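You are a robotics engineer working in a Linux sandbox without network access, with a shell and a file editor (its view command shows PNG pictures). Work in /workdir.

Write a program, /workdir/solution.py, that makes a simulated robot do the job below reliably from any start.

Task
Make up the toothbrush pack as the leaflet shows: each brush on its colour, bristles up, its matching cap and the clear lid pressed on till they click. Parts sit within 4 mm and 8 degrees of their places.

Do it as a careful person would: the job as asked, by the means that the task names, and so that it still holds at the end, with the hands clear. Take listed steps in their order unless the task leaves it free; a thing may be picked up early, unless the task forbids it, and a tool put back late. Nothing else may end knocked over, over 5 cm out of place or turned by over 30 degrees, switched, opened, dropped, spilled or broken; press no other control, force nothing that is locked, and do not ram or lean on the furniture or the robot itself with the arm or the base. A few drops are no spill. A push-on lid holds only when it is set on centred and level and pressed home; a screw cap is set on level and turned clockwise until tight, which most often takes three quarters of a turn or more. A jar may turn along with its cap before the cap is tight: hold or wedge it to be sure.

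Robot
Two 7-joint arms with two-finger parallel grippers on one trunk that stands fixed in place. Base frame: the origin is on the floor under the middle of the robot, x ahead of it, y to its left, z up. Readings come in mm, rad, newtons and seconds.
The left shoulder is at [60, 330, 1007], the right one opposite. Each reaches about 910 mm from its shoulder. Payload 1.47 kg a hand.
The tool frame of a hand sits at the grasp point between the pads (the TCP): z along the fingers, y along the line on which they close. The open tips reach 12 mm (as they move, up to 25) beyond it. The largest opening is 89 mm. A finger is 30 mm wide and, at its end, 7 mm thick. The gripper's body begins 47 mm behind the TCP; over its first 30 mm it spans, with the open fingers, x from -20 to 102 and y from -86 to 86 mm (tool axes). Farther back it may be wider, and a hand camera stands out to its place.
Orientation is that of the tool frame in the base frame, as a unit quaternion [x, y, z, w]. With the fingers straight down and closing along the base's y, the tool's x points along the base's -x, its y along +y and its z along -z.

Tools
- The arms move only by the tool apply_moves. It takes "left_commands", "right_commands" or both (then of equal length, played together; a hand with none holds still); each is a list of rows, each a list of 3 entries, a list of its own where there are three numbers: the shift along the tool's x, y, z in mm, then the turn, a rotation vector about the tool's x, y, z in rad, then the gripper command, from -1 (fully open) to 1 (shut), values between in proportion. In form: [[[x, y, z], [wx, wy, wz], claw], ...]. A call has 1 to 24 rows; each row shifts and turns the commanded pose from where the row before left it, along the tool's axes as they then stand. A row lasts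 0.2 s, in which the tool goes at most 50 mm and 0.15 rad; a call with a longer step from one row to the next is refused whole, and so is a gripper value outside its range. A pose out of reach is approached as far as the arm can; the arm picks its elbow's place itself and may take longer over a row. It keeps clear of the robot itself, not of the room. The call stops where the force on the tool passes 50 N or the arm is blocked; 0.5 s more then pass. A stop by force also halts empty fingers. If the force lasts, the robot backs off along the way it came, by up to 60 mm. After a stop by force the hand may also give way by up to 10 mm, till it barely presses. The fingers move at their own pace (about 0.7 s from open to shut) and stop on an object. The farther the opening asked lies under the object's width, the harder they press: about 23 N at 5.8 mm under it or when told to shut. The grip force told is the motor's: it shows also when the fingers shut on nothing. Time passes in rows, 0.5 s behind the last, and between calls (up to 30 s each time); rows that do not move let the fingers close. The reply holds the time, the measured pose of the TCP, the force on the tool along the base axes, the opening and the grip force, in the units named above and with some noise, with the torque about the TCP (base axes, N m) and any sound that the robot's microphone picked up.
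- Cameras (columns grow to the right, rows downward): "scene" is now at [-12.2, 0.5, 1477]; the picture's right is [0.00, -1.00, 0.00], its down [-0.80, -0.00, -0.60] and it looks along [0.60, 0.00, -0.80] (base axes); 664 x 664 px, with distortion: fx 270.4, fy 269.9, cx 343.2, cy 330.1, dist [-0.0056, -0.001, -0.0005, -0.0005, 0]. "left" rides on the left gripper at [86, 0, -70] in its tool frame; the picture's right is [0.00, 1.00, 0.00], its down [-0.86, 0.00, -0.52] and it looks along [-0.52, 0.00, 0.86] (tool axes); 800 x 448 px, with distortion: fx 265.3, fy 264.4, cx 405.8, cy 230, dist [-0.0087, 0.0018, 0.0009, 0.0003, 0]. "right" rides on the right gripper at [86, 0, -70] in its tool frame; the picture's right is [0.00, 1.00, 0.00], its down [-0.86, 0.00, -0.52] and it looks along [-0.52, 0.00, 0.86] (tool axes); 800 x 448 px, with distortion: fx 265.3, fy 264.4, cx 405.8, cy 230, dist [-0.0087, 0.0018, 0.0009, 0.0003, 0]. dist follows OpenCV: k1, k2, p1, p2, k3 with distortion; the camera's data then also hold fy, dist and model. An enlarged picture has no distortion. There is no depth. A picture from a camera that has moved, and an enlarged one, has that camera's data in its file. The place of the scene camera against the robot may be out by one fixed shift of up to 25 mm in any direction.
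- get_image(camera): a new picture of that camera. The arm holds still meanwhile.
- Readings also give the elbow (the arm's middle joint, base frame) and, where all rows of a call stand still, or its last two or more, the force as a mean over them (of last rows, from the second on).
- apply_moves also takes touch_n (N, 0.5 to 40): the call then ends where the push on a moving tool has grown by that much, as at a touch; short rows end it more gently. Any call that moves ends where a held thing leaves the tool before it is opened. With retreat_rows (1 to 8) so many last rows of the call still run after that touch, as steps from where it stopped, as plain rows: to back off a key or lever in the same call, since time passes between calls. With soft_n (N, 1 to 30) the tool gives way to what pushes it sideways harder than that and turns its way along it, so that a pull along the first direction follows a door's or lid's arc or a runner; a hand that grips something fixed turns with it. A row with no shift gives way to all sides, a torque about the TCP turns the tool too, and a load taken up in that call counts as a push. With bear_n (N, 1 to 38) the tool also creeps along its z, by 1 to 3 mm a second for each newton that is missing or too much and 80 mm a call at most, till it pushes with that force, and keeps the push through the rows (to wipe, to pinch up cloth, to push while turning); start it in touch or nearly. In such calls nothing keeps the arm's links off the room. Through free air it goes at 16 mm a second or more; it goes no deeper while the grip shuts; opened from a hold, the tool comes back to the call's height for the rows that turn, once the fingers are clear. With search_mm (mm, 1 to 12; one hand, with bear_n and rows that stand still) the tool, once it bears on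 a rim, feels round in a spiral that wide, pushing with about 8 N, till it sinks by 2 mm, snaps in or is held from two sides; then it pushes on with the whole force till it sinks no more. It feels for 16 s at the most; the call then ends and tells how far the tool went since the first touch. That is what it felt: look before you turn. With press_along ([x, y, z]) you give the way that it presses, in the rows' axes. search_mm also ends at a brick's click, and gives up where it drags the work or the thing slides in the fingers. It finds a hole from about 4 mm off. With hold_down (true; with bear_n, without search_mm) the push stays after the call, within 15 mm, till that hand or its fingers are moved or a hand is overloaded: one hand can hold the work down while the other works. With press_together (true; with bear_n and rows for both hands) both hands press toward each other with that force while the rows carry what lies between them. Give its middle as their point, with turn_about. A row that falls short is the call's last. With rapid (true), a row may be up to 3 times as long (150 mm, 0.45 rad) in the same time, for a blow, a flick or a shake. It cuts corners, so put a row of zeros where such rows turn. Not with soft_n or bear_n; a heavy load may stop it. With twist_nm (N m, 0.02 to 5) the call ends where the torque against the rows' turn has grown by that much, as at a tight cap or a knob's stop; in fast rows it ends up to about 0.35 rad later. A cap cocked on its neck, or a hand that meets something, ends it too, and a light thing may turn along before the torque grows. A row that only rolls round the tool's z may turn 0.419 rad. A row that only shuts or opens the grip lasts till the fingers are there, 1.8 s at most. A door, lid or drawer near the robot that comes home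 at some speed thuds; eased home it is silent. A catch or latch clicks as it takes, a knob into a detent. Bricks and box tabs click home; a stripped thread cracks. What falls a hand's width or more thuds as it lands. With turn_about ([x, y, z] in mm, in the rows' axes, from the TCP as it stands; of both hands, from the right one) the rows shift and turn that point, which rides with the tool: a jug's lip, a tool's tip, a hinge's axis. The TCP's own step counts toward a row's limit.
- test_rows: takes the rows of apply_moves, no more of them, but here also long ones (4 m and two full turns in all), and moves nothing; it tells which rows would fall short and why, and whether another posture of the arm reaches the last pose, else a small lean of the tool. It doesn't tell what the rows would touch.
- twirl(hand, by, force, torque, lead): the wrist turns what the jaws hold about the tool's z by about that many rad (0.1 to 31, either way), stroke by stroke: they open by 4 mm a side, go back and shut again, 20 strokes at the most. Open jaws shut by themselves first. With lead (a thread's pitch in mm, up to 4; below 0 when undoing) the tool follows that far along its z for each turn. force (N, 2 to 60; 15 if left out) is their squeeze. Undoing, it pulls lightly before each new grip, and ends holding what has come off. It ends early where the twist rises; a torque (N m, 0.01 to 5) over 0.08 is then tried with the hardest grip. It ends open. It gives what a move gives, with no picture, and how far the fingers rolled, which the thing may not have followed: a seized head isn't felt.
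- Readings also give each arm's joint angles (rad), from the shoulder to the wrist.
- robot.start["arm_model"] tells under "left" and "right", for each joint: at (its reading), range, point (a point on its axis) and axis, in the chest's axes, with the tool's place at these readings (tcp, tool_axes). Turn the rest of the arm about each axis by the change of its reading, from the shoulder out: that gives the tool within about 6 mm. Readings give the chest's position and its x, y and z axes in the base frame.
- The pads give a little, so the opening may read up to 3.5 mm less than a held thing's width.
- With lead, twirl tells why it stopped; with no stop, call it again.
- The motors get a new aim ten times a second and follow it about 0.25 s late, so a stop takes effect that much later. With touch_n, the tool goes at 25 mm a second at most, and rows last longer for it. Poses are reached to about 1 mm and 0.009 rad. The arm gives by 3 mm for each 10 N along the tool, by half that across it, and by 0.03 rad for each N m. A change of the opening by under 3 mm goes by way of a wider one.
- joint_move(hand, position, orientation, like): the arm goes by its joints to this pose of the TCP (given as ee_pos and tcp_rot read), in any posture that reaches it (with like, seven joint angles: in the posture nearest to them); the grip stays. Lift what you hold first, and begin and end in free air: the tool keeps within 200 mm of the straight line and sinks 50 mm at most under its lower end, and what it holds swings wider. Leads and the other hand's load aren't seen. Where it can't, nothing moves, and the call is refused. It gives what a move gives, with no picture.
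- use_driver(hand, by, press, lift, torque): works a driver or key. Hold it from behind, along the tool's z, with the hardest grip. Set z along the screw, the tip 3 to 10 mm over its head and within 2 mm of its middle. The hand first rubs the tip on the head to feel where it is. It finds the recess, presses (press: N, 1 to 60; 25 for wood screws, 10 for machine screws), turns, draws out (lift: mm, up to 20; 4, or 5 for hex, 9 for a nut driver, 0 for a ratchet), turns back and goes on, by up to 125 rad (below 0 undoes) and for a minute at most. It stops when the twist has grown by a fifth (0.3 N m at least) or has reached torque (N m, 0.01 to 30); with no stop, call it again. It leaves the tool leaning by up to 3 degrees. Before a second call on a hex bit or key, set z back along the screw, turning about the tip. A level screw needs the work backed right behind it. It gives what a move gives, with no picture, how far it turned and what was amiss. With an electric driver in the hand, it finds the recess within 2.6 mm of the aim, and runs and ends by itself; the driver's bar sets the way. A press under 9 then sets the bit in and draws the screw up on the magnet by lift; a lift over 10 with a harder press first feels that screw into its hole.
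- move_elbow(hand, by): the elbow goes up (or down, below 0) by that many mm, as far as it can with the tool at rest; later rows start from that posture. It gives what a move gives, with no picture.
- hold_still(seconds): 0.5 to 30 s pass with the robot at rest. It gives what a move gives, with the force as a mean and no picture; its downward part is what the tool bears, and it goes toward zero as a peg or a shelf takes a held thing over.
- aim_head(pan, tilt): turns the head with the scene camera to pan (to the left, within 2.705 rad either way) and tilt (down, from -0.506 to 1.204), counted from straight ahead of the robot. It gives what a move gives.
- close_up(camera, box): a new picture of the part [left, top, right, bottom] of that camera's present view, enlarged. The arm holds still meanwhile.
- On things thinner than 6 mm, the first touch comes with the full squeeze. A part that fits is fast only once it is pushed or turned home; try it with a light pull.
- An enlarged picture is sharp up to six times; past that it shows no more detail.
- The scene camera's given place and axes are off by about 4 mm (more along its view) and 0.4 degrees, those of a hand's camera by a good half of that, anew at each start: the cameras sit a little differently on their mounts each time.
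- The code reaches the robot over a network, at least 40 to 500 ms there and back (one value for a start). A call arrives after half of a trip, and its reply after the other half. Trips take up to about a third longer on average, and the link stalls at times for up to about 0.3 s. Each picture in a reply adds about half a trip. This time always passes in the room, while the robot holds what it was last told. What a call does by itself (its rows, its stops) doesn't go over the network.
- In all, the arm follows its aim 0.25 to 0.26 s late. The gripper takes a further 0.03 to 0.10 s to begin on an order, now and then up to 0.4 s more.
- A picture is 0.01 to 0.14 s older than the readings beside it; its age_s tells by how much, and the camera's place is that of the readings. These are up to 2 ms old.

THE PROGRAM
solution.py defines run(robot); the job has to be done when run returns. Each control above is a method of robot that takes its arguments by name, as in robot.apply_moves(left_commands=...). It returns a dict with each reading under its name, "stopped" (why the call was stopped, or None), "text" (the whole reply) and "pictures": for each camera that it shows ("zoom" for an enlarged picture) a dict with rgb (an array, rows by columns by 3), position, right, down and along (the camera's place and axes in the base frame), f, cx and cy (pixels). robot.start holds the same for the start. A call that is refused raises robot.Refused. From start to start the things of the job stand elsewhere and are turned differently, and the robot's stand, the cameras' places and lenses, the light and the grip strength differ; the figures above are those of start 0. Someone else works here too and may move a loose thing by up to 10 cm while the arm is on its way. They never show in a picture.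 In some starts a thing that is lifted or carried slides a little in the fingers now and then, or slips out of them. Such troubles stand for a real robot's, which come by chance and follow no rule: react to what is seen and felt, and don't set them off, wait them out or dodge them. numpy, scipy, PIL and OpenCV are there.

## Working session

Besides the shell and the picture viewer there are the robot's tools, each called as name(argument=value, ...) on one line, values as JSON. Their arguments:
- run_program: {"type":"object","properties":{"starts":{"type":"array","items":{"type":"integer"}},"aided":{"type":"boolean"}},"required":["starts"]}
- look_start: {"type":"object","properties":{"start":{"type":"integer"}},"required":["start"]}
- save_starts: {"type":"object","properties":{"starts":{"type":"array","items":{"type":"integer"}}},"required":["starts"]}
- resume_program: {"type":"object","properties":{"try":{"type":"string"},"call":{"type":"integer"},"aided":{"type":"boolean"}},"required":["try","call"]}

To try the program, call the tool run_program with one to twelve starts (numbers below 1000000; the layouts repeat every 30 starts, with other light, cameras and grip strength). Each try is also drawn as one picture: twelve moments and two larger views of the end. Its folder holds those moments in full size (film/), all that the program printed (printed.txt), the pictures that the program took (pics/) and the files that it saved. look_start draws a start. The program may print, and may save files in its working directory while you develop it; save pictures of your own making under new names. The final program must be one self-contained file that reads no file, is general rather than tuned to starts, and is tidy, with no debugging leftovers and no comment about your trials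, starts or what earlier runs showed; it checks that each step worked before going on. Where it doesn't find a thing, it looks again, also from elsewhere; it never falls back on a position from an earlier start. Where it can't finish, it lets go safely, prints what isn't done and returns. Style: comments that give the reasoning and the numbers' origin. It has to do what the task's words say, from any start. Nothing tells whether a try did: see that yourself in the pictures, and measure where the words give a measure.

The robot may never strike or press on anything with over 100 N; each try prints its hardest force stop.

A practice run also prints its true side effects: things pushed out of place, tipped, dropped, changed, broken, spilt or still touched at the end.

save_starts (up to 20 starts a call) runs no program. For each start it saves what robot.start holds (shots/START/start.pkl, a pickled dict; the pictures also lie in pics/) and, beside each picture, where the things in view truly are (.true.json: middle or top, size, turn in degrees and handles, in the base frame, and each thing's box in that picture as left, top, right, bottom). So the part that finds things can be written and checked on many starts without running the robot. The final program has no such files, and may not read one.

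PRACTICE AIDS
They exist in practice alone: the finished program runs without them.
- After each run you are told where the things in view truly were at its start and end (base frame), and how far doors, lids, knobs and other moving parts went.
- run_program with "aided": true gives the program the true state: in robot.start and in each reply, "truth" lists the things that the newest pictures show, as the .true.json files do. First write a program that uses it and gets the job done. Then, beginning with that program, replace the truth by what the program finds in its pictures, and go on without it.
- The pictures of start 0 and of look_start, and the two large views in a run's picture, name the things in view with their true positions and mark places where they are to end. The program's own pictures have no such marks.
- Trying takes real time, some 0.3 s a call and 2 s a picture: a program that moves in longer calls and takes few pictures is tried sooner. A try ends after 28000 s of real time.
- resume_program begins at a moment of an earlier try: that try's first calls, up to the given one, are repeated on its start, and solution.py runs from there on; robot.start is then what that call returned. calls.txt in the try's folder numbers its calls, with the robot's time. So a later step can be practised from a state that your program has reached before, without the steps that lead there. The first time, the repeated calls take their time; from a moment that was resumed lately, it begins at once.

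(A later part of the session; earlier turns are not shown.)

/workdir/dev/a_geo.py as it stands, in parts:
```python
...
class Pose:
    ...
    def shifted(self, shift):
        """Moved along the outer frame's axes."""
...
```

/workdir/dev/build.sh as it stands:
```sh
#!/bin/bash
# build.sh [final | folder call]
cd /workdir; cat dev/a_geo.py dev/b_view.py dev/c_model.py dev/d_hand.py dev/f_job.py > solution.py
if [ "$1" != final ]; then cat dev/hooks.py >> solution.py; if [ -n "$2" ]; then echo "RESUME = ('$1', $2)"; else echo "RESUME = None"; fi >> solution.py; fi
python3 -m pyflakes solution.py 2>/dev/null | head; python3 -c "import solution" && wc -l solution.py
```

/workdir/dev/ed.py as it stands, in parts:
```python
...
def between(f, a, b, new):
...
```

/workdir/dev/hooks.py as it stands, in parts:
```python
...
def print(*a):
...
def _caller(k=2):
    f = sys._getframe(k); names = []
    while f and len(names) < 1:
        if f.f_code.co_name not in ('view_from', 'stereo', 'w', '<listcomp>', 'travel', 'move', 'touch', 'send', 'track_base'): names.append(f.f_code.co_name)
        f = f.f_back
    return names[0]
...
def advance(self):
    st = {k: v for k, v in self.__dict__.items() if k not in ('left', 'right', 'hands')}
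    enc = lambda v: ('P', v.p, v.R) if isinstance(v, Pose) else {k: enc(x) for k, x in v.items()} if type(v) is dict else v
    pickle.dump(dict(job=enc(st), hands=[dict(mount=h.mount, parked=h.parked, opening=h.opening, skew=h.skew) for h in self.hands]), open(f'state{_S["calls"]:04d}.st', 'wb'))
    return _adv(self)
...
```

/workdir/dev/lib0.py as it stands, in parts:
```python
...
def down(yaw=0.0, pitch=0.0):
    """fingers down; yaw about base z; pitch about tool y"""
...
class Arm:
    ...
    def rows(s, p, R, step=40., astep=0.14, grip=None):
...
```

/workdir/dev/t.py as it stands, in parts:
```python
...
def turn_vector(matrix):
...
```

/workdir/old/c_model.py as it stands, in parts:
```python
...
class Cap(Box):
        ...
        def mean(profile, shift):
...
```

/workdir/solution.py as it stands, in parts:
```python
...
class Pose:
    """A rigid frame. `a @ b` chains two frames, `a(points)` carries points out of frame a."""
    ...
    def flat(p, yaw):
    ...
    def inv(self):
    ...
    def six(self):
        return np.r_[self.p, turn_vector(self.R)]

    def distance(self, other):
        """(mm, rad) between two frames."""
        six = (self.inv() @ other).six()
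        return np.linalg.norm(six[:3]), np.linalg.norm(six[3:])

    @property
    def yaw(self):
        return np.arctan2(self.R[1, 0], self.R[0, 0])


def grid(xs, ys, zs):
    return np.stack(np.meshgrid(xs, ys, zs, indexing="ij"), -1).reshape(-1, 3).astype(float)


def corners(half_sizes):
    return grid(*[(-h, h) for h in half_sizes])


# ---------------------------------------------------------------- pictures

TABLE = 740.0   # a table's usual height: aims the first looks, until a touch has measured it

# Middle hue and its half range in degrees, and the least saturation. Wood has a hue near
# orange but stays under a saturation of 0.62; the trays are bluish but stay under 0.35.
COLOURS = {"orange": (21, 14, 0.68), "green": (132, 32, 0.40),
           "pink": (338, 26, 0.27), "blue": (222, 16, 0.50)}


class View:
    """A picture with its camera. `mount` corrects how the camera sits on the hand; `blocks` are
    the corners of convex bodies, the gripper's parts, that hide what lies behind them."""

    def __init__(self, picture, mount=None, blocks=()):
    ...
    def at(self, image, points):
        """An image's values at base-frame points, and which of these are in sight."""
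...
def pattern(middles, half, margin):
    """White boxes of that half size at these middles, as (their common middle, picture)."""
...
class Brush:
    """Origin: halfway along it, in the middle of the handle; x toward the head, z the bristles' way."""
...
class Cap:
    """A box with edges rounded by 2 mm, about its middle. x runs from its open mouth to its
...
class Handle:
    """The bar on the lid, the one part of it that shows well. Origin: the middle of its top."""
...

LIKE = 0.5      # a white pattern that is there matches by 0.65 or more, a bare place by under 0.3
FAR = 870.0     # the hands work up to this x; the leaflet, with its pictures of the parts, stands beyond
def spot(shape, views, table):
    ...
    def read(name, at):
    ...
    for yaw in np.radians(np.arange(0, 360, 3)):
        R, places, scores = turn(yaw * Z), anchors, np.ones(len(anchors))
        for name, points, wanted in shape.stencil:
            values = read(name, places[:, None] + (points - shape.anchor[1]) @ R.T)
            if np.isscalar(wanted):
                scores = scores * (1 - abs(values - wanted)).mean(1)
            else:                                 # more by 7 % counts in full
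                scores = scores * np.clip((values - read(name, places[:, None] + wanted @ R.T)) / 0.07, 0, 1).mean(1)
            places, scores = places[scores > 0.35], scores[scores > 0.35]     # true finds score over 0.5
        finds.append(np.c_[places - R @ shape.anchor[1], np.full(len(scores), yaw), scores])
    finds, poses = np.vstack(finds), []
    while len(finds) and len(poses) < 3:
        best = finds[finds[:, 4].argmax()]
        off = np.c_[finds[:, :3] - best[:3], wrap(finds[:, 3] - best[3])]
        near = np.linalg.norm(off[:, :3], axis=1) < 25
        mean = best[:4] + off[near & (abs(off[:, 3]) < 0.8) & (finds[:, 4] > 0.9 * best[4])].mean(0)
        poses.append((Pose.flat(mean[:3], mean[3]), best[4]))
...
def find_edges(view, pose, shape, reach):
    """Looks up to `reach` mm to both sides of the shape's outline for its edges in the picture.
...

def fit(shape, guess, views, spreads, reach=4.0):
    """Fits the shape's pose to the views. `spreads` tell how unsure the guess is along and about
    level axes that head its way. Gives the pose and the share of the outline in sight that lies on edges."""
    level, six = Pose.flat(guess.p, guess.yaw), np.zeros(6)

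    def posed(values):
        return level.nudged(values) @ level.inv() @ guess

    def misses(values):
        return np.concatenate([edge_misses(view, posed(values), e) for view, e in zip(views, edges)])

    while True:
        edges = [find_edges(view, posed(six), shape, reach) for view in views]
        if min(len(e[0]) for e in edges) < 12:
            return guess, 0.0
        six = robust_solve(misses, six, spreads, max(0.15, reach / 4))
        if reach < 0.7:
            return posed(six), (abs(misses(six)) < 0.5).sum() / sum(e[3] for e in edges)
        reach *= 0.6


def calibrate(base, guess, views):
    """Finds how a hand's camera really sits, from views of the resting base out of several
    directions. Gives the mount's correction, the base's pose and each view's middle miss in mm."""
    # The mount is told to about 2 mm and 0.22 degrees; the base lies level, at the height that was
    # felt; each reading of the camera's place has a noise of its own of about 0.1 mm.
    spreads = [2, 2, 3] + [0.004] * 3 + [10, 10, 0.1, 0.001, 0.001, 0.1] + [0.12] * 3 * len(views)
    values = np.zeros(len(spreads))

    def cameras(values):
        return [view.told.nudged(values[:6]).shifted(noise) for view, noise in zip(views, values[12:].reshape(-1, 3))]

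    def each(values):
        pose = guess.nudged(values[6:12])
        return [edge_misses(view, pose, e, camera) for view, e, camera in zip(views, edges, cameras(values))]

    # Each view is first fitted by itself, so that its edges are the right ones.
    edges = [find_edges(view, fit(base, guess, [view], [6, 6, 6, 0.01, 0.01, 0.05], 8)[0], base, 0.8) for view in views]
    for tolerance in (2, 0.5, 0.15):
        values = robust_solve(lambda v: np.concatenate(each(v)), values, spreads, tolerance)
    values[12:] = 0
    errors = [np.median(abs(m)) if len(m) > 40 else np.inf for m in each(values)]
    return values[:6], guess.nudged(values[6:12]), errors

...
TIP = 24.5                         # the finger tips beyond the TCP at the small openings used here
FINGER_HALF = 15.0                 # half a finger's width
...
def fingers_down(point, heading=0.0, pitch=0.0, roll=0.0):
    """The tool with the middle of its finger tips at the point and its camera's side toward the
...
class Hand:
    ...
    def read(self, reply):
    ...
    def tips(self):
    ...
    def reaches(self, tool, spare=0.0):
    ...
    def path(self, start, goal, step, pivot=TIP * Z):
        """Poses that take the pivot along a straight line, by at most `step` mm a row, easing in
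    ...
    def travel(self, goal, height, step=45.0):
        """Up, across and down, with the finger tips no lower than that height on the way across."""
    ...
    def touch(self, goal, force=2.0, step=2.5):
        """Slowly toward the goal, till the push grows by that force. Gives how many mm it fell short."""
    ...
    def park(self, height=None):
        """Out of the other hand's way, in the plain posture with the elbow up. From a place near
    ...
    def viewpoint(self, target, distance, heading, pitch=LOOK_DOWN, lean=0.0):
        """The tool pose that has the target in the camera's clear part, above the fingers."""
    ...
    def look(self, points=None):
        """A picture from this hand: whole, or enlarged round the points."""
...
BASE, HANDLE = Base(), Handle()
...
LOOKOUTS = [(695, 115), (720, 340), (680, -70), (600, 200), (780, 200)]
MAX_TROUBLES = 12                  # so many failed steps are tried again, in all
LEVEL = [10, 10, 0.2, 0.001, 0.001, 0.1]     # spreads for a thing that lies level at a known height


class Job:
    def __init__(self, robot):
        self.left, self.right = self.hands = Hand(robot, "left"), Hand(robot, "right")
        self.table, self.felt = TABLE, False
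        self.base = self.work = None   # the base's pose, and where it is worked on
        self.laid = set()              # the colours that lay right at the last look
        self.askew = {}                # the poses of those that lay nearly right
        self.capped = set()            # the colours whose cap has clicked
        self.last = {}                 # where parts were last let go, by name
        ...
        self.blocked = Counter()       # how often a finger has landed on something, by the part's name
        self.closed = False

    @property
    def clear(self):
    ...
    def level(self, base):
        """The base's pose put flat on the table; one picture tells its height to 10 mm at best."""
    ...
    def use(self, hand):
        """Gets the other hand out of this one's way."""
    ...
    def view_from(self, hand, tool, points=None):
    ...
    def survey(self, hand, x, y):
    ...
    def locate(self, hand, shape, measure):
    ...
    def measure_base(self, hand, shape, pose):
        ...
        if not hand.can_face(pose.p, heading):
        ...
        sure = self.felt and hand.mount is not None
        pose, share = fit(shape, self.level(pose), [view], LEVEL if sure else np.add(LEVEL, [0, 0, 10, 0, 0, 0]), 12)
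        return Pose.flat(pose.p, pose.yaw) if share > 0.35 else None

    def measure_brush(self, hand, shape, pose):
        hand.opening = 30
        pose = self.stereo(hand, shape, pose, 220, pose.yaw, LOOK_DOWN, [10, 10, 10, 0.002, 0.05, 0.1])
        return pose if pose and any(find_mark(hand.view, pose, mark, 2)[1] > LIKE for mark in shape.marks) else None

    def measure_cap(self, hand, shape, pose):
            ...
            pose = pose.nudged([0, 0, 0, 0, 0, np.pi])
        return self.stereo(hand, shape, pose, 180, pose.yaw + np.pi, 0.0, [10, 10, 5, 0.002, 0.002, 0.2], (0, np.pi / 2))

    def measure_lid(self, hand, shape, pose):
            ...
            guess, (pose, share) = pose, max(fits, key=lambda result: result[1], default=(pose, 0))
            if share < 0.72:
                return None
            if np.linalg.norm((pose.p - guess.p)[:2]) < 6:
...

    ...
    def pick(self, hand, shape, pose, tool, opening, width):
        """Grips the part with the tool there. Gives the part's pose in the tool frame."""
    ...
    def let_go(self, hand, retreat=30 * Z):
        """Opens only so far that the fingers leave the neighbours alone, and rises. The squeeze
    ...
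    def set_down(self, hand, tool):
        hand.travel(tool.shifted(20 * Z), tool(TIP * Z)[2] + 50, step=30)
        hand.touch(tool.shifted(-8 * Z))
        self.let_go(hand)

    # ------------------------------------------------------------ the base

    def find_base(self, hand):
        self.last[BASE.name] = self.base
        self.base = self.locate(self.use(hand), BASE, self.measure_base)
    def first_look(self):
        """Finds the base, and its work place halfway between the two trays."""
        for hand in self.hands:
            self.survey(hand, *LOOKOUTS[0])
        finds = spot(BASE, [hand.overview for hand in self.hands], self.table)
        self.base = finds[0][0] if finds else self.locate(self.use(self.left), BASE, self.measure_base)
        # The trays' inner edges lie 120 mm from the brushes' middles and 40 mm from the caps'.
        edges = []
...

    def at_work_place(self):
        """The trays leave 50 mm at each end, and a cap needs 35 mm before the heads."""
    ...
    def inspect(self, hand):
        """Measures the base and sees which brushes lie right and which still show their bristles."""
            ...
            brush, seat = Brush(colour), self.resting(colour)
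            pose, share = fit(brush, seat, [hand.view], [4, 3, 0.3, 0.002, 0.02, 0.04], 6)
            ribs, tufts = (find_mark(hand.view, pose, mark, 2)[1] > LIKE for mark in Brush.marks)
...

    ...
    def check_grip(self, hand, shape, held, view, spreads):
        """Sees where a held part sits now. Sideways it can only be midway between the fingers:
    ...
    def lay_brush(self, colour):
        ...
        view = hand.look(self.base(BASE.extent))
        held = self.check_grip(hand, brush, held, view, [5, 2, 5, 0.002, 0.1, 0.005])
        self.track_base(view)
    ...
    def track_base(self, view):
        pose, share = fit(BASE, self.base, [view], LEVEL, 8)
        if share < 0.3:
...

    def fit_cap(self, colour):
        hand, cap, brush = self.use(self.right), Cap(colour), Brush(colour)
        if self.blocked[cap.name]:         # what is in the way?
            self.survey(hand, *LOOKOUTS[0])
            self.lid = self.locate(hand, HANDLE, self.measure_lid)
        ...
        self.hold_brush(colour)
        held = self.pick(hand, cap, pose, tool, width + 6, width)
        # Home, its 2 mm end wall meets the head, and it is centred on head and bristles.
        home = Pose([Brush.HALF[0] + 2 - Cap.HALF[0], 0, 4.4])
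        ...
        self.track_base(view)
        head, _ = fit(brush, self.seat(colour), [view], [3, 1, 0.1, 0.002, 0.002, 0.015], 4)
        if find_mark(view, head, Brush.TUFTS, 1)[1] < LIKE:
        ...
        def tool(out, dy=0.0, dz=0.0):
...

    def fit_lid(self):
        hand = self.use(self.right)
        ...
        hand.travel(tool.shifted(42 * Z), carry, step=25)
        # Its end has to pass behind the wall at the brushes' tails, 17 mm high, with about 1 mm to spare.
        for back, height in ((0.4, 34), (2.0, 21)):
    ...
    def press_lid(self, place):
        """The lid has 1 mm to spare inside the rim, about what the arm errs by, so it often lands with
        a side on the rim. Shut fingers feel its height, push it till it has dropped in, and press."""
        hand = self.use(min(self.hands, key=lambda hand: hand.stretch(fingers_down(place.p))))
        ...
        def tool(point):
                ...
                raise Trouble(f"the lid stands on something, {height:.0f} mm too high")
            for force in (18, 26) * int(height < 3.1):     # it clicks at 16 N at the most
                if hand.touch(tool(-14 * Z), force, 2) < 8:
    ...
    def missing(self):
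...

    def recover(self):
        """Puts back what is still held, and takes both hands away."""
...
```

```bash
cd /workdir && python3 - <<'EOF'
import sys
sys.path.insert(0,'dev'); from ed import *
G='dev/a_geo.py'
s=open(G).read()
open(G,'w').write('''"""Makes up the toothbrush pack in the leaflet's order: base, brushes, caps, lid.

The base is slid to where both arms reach it, its floor is felt, and both hand cameras are
calibrated on it. The left hand lays the brushes, then holds each one down while the right hand
pushes its cap on; last the lid is set into the rim and pressed. Each part is found in a wide
picture and measured in enlarged ones just before it is gripped. Grips are checked by the fingers'
gap, brushes by a look at the pack before every step, caps and lid by their clicks; a step that
failed is done again from a new look.
"""
''' + s)

sub(M, "LIKE = 0.5      # a white pattern that is there matches by 0.65 or more, a bare place by under 0.3",
       "LIKE = 0.5      # a white pattern counts as seen from halfway between no likeness and a perfect match")
sub(M, "     # true finds score over 0.5", "     # hopeless places go early, for speed")
sub(J, "so it often lands with\n        a side on the rim.", "so it may land with\n        a side on the rim.")
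sub(J, "     # it clicks at 16 N at the most", "     # its catch takes up to 16 N")

# set down / give up
sub(J, '''        hand.travel(tool.shifted(20 * Z), tool(TIP * Z)[2] + 50, step=30)
        hand.touch(tool.shifted(-8 * Z))
        self.let_go(hand)
''', '''        hand.travel(tool.shifted(20 * Z), tool(TIP * Z)[2] + 50, step=30)
        self.lower(hand, 28)

    def lower(self, hand, depth):
        """Lets go once what it holds has touched down."""
        hand.touch(hand.aim.shifted(-depth * Z))
        self.let_go(hand)
''')
sub(J, '''        for hand in self.hands:
            self.survey(hand, *LOOKOUTS[0])
        finds''', '''        for hand in self.hands:
            hand.park()
        for hand in self.hands:
            self.survey(hand, *LOOKOUTS[0])
        finds''')
sub(J, '''        self.left, self.right = self.hands = Hand(robot, "left"), Hand(robot, "right")
''', '''        self.robot = robot
        self.left, self.right = self.hands = Hand(robot, "left"), Hand(robot, "right")
''')
sub(J, '''        self.closed = False

''', '''        self.closed = False            # the lid has clicked
        self.troubles = 0

''')
s=open(J).read(); i=s.index('    def recover(self):')
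open(J,'w').write(s[:i] + '''    def attempt(self, step, *arguments):
        """Gives whether the step went well."""
        try:
            step(*arguments)
        except (Trouble, self.robot.Refused) as trouble:
            print(f"Trouble: {trouble}")
            self.troubles += 1
            return False
        return True

    def withdraw(self):
        """Puts back what is still held, or else sets it down on the spot, and takes both hands away."""
        for hand in self.hands[::-1]:
            if hand.source:
                self.attempt(self.set_down, hand, hand.source)
            if hand.source:
                self.attempt(self.lower, hand, hand.tips[2] - self.table)
            if not hand.parked:
                self.attempt(hand.park, self.clear)


def run(robot):
    job = Job(robot)
    for _ in range(MAX_STEPS):
        if not job.attempt(job.advance):
            job.withdraw()
        if job.closed or job.troubles > MAX_TROUBLES:
            break
    job.withdraw()
    print("The pack is made up." if job.closed else "Not done: " + ", ".join(job.missing()))
''')
sub(J, "MAX_TROUBLES = 12                  # so many failed steps are tried again, in all\n",
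       "MAX_STEPS, MAX_TROUBLES = 60, 12   # the job has 14 steps; the rest is room for doing some again\n")
sub(K, "if k not in ('left', 'right', 'hands')}", "if k not in ('left', 'right', 'hands', 'robot')}")
EOF
dev/build.sh final; python3 -m pyflakes solution.py; python3 -m pycodestyle --max-line-length=135 solution.py 2>&1 | head; awk '{ if (length($0) > 125) print FILENAME": "FNR": "length($0) }' solution.py | wc -l; python3 - <<'EOF'
import re
s=open('/workdir/solution.py').read()
# names defined once and never used again
for n in set(re.findall(r'def (\w+)|^\s*([A-Z_]{2,})\b', s, re.M)):
    n=n[0] or n[1]
    if len(re.findall(r'\b'+n+r'\b', s))<2: print('unused', n)
for n in set(re.findall(r'self\.(\w+)\s*(?:,\s*self\.\w+\s*)*=', s)):
    if len(re.findall(r'\.'+n+r'\b', s))<2: print('unused attr', n)
EOF
```

```text
1305 solution.py
python3.13: No module named pycodestyle
9
unused __call__
unused __matmul__
python3.13: No module named pyflakes
```

```bash
cd /workdir && awk '{ if (length($0) > 124) print FNR": "$0 }' solution.py; python3 - <<'EOF'
import ast, builtins
s=open('/workdir/solution.py').read(); t=ast.parse(s)
glob={n.id for n in ast.walk(t) if isinstance(n,ast.Name) and isinstance(n.ctx,ast.Store)}|{n.name for n in ast.walk(t) if isinstance(n,(ast.FunctionDef,ast.ClassDef))}|{a.asname or a.name for n in ast.walk(t) if isinstance(n,(ast.Import,ast.ImportFrom)) for a in n.names}|{a.arg for a in ast.walk(t) if isinstance(a,ast.arg)}|set(dir(builtins))|{h.name for h in ast.walk(t) if isinstance(h,ast.ExceptHandler)}
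for n in ast.walk(t):
    if isinstance(n,ast.Name) and n.id not in glob: print('undefined',n.id,n.lineno)
for f in ast.walk(t):
    if isinstance(f,ast.FunctionDef):
        st={n.id for n in ast.walk(f) if isinstance(n,ast.Name) and isinstance(n.ctx,ast.Store)}|{a.arg for a in f.args.args}
        ld={n.id for n in ast.walk(f) if isinstance(n,ast.Name) and isinstance(n.ctx,ast.Load)}
        u=st-ld-{'_','self'}
        if u: print(f.name,u)
loads={n.id for n in ast.walk(t) if isinstance(n,ast.Name) and isinstance(n.ctx,ast.Load)}
for n in ast.walk(t):
    if isinstance(n,(ast.Import,ast.ImportFrom)):
        for a in n.names:
            if (a.asname or a.name) not in loads: print('unused import',a.name)
attrs={n.attr for n in ast.walk(t) if isinstance(n,ast.Attribute) and isinstance(n.ctx,ast.Load)}
for n in ast.walk(t):
    if isinstance(n,ast.Attribute) and isinstance(n.ctx,ast.Store) and n.attr not in attrs: print('attr never read',n.attr)
EOF
```

```text
138:                 around = cv2.morphologyEx(self.white, cv2.MORPH_OPEN, cv2.getStructuringElement(cv2.MORPH_RECT, (width, width)))
236:     TUFTS = pattern(grid(78.2 + 3 * np.array([-3.5, -2.5, -1.5, 1.5, 2.5, 3.5]), (-3.1, 0, 3.1), [11.5]), np.array([1.2, 1.2]), 1.5)
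316:         roof = np.vstack([grid(np.linspace(-60, 60, 9), (-36, -24, 24, 36), [0]), grid((-60, -48, 48, 60), (-10, 0, 10), [0])])
344:         i, j = (np.clip(np.rint((at[..., k] - axis[0]) / 2).astype(int), 0, len(axis) - 1) for k, axis in enumerate((xs, ys)))
849:             fits = [fit(shape, find, [view], [10, 10, 5, 0.002, 0.002, 0.2], 3) for find, _ in spot(shape, [view], self.table)]
974:         views = [self.view_from(hand, hand.viewpoint(patches.mean(0), distance, hand.sign * (swing - np.pi / 2), pitch), patches)
1095:         usual = [(fingers_down(level([x, y, 0.5]), pose.yaw + np.pi, 0.1), width, True) for x in (6, 2, 10) for y in (0, -2, 2)]
1121:         start, end = (fingers_down(pose.p + rise * Z, heading, pitch) @ Pose([2.5, 0, 3]) for pitch, rise in ((-0.35, 0), (0.9, 3.5)))
1145:         held = self.check_grip(hand, cap, held, hand.look((hand.pose @ held)(cap.extent)), [0.02, 2, 5, 0.002, 0.002, 0.005])
1186:         pitch = next((pitch for pitch in (0, 0.12) if hand.reaches(fingers_down(place.p + 40 * Z, place.yaw, pitch), 10)), 0.25)
edges {'eye'}
```

```bash
cd /workdir && python3 - <<'EOF'
import sys
sys.path.insert(0,'dev'); from ed import *
sub(V, '''                around = cv2.morphologyEx(self.white, cv2.MORPH_OPEN, cv2.getStructuringElement(cv2.MORPH_RECT, (width, width)))
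''', '''                around = cv2.morphologyEx(self.white, cv2.MORPH_OPEN, np.ones((width, width), np.uint8))
''')
sub(M, '''    TUFTS = pattern(grid(78.2 + 3 * np.array([-3.5, -2.5, -1.5, 1.5, 2.5, 3.5]), (-3.1, 0, 3.1), [11.5]), np.array([1.2, 1.2]), 1.5)
''', '''    TUFTS = pattern(grid((67.7, 70.7, 73.7, 82.7, 85.7, 88.7), (-3.1, 0, 3.1), [11.5]), np.array([1.2, 1.2]), 1.5)
''')
sub(M, '''        roof = np.vstack([grid(np.linspace(-60, 60, 9), (-36, -24, 24, 36), [0]), grid((-60, -48, 48, 60), (-10, 0, 10), [0])])
''', '''        roof = np.vstack([grid(np.linspace(-60, 60, 9), (-36, -24, 24, 36), [0]),
                          grid((-60, -48, 48, 60), (-10, 0, 10), [0])])
''')
sub(M, '''        i, j = (np.clip(np.rint((at[..., k] - axis[0]) / 2).astype(int), 0, len(axis) - 1) for k, axis in enumerate((xs, ys)))
        return layers[name][i, j]
''', '''        i, j = (np.clip(np.rint((at[..., k] - axis[0]) / 2).astype(int), 0, len(axis) - 1)
                for k, axis in enumerate((xs, ys)))
        return layers[name][i, j]
''')
sub(M, '''def fit(shape, guess, views, spreads, reach=4.0):
    """Fits the shape's pose to the views. `spreads` tell how unsure the guess is along and about
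    level axes that head its way. Gives the pose and the share of the outline in sight that lies on edges."""
''', '''def unsure(x=0.02, y=0.02, z=0.02, roll=0.001, pitch=0.001, yaw=0.001):
    """How far a guess may be out, along and about level axes that head its way. What isn't named is known."""
    return [x, y, z, roll, pitch, yaw]


def fit(shape, guess, views, spreads, reach):
    """Fits the shape's pose to edges found within `reach` mm of the guess, narrowing down to 0.7 mm.
    Gives the pose and the share of the outline in sight that lies on edges; a third of it tells
    that the thing is there, as the rest may be hidden or faint."""
''')
sub(M, '''    spreads = [2, 2, 3] + [0.004] * 3 + [10, 10, 0.1, 0.001, 0.001, 0.1] + [0.12] * 3 * len(views)
''', '''    spreads = unsure(2, 2, 3, 0.004, 0.004, 0.004) + unsure(x=10, y=10, z=0.1, yaw=0.1) + [0.12] * 3 * len(views)
''')
sub(M, '''    edges = [find_edges(view, fit(base, guess, [view], [6, 6, 6, 0.01, 0.01, 0.05], 8)[0], base, 0.8) for view in views]
''', '''    alone = unsure(6, 6, 6, 0.01, 0.01, 0.05)
    edges = [find_edges(view, fit(base, guess, [view], alone, 8)[0], base, 0.8) for view in views]
''')
sub(J, '''LEVEL = [10, 10, 0.2, 0.001, 0.001, 0.1]     # spreads for a thing that lies level at a known height
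''', '''# A wide picture places a thing to about 10 mm and 0.1 rad, a short one to 0.2 rad. Until the table
# is felt its height is as unsure; a part may lie on it or 4 mm higher, in a tray.
ON_TABLE = unsure(x=10, y=10, z=0.2, yaw=0.1)
ANY_HEIGHT = unsure(x=10, y=10, z=10, yaw=0.1)
IN_TRAY = unsure(x=10, y=10, z=5, yaw=0.2)
''')
sub(J, '''        pose, share = fit(shape, self.level(pose), [view], LEVEL if sure else np.add(LEVEL, [0, 0, 10, 0, 0, 0]), 12)
''', '''        pose, share = fit(shape, self.level(pose), [view], ON_TABLE if sure else ANY_HEIGHT, 12)
''')
sub(J, "LOOK_DOWN, [10, 10, 10, 0.002, 0.05, 0.1])", "LOOK_DOWN, unsure(10, 10, 10, pitch=0.05, yaw=0.1))")
sub(J, "0.0, [10, 10, 5, 0.002, 0.002, 0.2], (0, np.pi / 2))", "0.0, IN_TRAY, (0, np.pi / 2))")
sub(J, "[view], [10, 10, 5, 0.002, 0.002, 0.2], 3)", "[view], IN_TRAY, 3)")
sub(J, '''            if share < 0.72:
''', '''            if share < 0.72:               # nothing hides the handle, and light on a tray has no four edges
''')
sub(J, "[hand.view], [4, 3, 0.3, 0.002, 0.02, 0.04], 6)", "[hand.view], unsure(x=4, y=3, z=0.3, pitch=0.02, yaw=0.04), 6)")
sub(J, "view, [5, 2, 5, 0.002, 0.1, 0.005])", "view, unsure(x=5, y=2, z=5, pitch=0.1, yaw=0.005))")
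sub(J, "[view], LEVEL, 8)", "[view], ON_TABLE, 8)")
sub(J, '''        views = [self.view_from(hand, hand.viewpoint(patches.mean(0), distance, hand.sign * (swing - np.pi / 2), pitch), patches)
                 for distance, swing, pitch in ((300, 0, 0.3), (220, -1.2, -0.1), (220, 1.3, 0.1), (175, 0, 0.3))]
        mount, base, misses = calibrate(BASE, base, views)
''', '''        # Far and near tell the camera's aim from its place; two more sides tell both from the base's place.
        tools = [hand.viewpoint(patches.mean(0), distance, hand.sign * (swing - np.pi / 2), pitch)
                 for distance, swing, pitch in ((300, 0, 0.3), (220, -1.2, -0.1), (220, 1.3, 0.1), (175, 0, 0.3))]
        mount, base, misses = calibrate(BASE, base, [self.view_from(hand, tool, patches) for tool in tools])
''')
sub(J, '''        usual = [(fingers_down(level([x, y, 0.5]), pose.yaw + np.pi, 0.1), width, True) for x in (6, 2, 10) for y in (0, -2, 2)]
''', '''        usual = [(fingers_down(level([x, y, 0.5]), pose.yaw + np.pi, 0.1), width, True)
                 for x in (6, 2, 10) for y in (0, -2, 2)]
''')
sub(J, '''        start, end = (fingers_down(pose.p + rise * Z, heading, pitch) @ Pose([2.5, 0, 3]) for pitch, rise in ((-0.35, 0), (0.9, 3.5)))
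''', '''        start, end = (fingers_down(pose.p + rise * Z, heading, pitch) @ Pose([2.5, 0, 3])
                      for pitch, rise in ((-0.35, 0), (0.9, 3.5)))
''')
sub(J, '''    def fit_cap(self, colour):
        hand, cap, brush = self.use(self.right), Cap(colour), Brush(colour)
''', '''    def fit_cap(self, colour):
        """A cap that is on its side, hemmed in or turned away is first put right, in steps of their own."""
        hand, cap = self.use(self.right), Cap(colour)
''')
sub(J, '''        held = self.pick(hand, cap, pose, tool, width + 6, width)
        # Home, its''', '''        self.push_cap_on(hand, cap, self.pick(hand, cap, pose, tool, width + 6, width))

    def push_cap_on(self, hand, cap, held):
        colour, brush = cap.colour, Brush(cap.colour)
        # Home, its''')
sub(J, '''        held = self.check_grip(hand, cap, held, hand.look((hand.pose @ held)(cap.extent)), [0.02, 2, 5, 0.002, 0.002, 0.005])
''', '''        held = self.check_grip(hand, cap, held, hand.look((hand.pose @ held)(cap.extent)), unsure(y=2, z=5, yaw=0.005))
''')
sub(J, "[view], [3, 1, 0.1, 0.002, 0.002, 0.015], 4)", "[view], unsure(x=3, y=1, z=0.1, yaw=0.015), 4)")
between(J, '''    def fit_lid(self):''', '''        # Its end has to pass behind''', '''    @property
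    def lid_place(self):
        return self.base @ Pose.flat([0, 0, Handle.TOP], np.pi)

    def fit_lid(self):
        hand = self.use(self.right)
        pose = self.locate(hand, HANDLE, self.measure_lid)
        # The grip is as deep as the roof allows. The wrist leans back only if the pack stands far off.
        over = self.lid_place.shifted(40 * Z)
        pitch = next((pitch for pitch in (0, 0.12) if hand.reaches(fingers_down(over.p, over.yaw, pitch), 10)), 0.25)
        depth = Handle.HEIGHT - 1.5 - FINGER_HALF * pitch
        held = self.pick(hand, HANDLE, pose, fingers_down(pose(-depth * Z), pose.yaw, pitch), 40, 2 * Handle.HALF[1])
        hand.source = self.lid_home = self.lid_home or hand.source
        # The lid's edge passes 15 mm over the tipped-up brush tails.
        carry = self.lid_place.p[2] + 45 - depth
        # Nothing can be measured well through the lid, so it waits aside while the other hand looks.
        hand.travel(self.lid_home.shifted((carry - self.lid_home(TIP * Z)[2]) * Z), carry, step=25)
        hand.parked = True
        self.inspect(self.left)
        self.left.park(self.clear)
        if self.missing() != ["the lid"] or not self.at_work_place():
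            self.lid_home = None
            return self.set_down(hand, hand.source)
        place = self.lid_place
        tool = place @ held.inv()
        hand.travel(tool.shifted(42 * Z), carry, step=25)
''')
sub(K, "'measure_cap'" if False else "('view_from', 'stereo', 'w',", "('view_from', 'stereo', 'w', '<genexpr>',")
EOF
dev/build.sh final;  awk '{ if (length($0) > 122) print FNR": "$0 }' solution.py; sed -n '/^BASE, HANDLE/,/def at_work_place/p' solution.py | head -60; dev/build.sh
```

```text
1329 solution.py
214:         self.stencil = [(colour, grid((42, 49, 56), y + np.array([-8, 0, 8]), [0]), 1) for colour, y in self.LANES.items()]
553:     boxes = [grid((-15.5, 15.5), (y, y + 7.5), (tip, tip - 40)), grid((-15.5, 15.5), (y + 2, y + 15), (tip - 17, tip - 45)),
633:                 rows.append([((pose.p - aim.p) @ self.skew @ aim.R).tolist(), turn_vector(aim.R.T @ pose.R).tolist(), claw])
940:         track += [Pose.flat(track[-1].p, start.yaw + t * swing) for t in np.linspace(0, 1, 2 + int(abs(swing) / 0.05))[1:]]
BASE, HANDLE = Base(), Handle()
WORK_X = 640.0                     # here both arms reach all of the pack with upright fingers
WORK_YAW = -np.pi / 2              # the heads point to the right, the side of the caps
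# Where a hand looks for things, as (x, y toward its own side): each picture covers the table
# from 150 mm inward of that point to 400 mm outward, but for two corners behind the fingers.
LOOKOUTS = [(695, 115), (720, 340), (680, -70), (600, 200), (780, 200)]
MAX_STEPS, MAX_TROUBLES = 60, 12   # the job has 14 steps; the rest is room for doing some again
# A wide picture places a thing to about 10 mm and 0.1 rad, a short one to 0.2 rad. Until the table
# is felt its height is as unsure; a part may lie on it or 4 mm higher, in a tray.
ON_TABLE = unsure(x=10, y=10, z=0.2, yaw=0.1)
ANY_HEIGHT = unsure(x=10, y=10, z=10, yaw=0.1)
IN_TRAY = unsure(x=10, y=10, z=5, yaw=0.2)


class Job:
    def __init__(self, robot):
        self.robot = robot
        self.left, self.right = self.hands = Hand(robot, "left"), Hand(robot, "right")
        self.table, self.felt = TABLE, False
        self.base = self.work = None   # the base's pose, and where it is worked on
        self.laid = set()              # the colours that lay right at the last look
        self.askew = {}                # the poses of those that lay nearly right
        self.capped = set()            # the colours whose cap has clicked
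        self.last = {}                 # where parts were last let go, by name
        self.lid = None                # the lid's pose, if it had to be measured as an obstacle
        self.lid_home = None           # the tool's pose at the lid's first place, once it has left it
        # The caps lie with their mouths toward the base, give or take a quarter turn: their yaw, by colour.
        self.cap_yaw = dict.fromkeys(Base.LANES, WORK_YAW)
        self.blocked = Counter()       # how often a finger has landed on something, by the part's name
        self.closed = False            # the lid has clicked
        self.troubles = 0

    @property
    def clear(self):
        """Finger tips at this height pass over everything: the lid's handle is 54 mm high."""
        return self.table + 75

    def level(self, base):
        """The base's pose put flat on the table; one picture tells its height to 10 mm at best."""
        return Pose.flat([*base.p[:2], self.table + Base.FLOOR], base.yaw)

    def use(self, hand):
        """Gets the other hand out of this one's way."""
        for other in self.hands:
            if other is not hand and not other.parked:
                other.park(self.clear)
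        return hand

    # ------------------------------------------------------------ finding things

    def view_from(self, hand, tool, points=None):
        hand.travel(tool.shifted(Z * max(0.0, self.clear - tool(TIP * Z)[2])), self.clear)
        hand.view = hand.look(points)
        return hand.view

    def survey(self, hand, x, y):
        hand.opening = OPEN
        target = np.array([x, hand.sign * y, self.table])
        hand.overview = self.view_from(hand, hand.viewpoint(target, 340, -hand.sign * np.pi / 2))

1470 solution.py
```

```bash
cd /workdir && python3 - <<'EOF'
import sys
sys.path.insert(0,'dev'); from ed import *
sub(J, '''# A wide picture places a thing to about 10 mm and 0.1 rad, a short one to 0.2 rad. Until the table
# is felt its height is as unsure; a part may lie on it or 4 mm higher, in a tray.
''', '''# A wide picture places things to about 10 mm, and turns long ones to 0.1 rad, short ones to 0.2.
# The table's height is unsure until it is felt; a part may lie on it or 4 mm higher, in a tray.
''')
sub(M, '''        self.stencil = [(colour, grid((42, 49, 56), y + np.array([-8, 0, 8]), [0]), 1) for colour, y in self.LANES.items()]
''', '''        self.stencil = [(colour, grid((42, 49, 56), (y - 8, y, y + 8), [0]), 1) for colour, y in self.LANES.items()]
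''')
sub(H, '''    boxes = [grid((-15.5, 15.5), (y, y + 7.5), (tip, tip - 40)), grid((-15.5, 15.5), (y + 2, y + 15), (tip - 17, tip - 45)),
''', '''    boxes = [grid((-15.5, 15.5), (y, y + 7.5), (tip, tip - 40)),
             grid((-15.5, 15.5), (y + 2, y + 15), (tip - 17, tip - 45)),
''')
sub(H, '''                rows.append([((pose.p - aim.p) @ self.skew @ aim.R).tolist(), turn_vector(aim.R.T @ pose.R).tolist(), claw])
''', '''                shift, rotation = (pose.p - aim.p) @ self.skew @ aim.R, turn_vector(aim.R.T @ pose.R)
                rows.append([shift.tolist(), rotation.tolist(), claw])
''')
sub(J, '''        track += [Pose.flat(track[-1].p, start.yaw + t * swing) for t in np.linspace(0, 1, 2 + int(abs(swing) / 0.05))[1:]]
''', '''        track += [Pose.flat(track[-1].p, start.yaw + t * swing)
                  for t in np.linspace(0, 1, 2 + int(abs(swing) / 0.05))[1:]]
''')
EOF
dev/build.sh
```

```text
1473 solution.py
```

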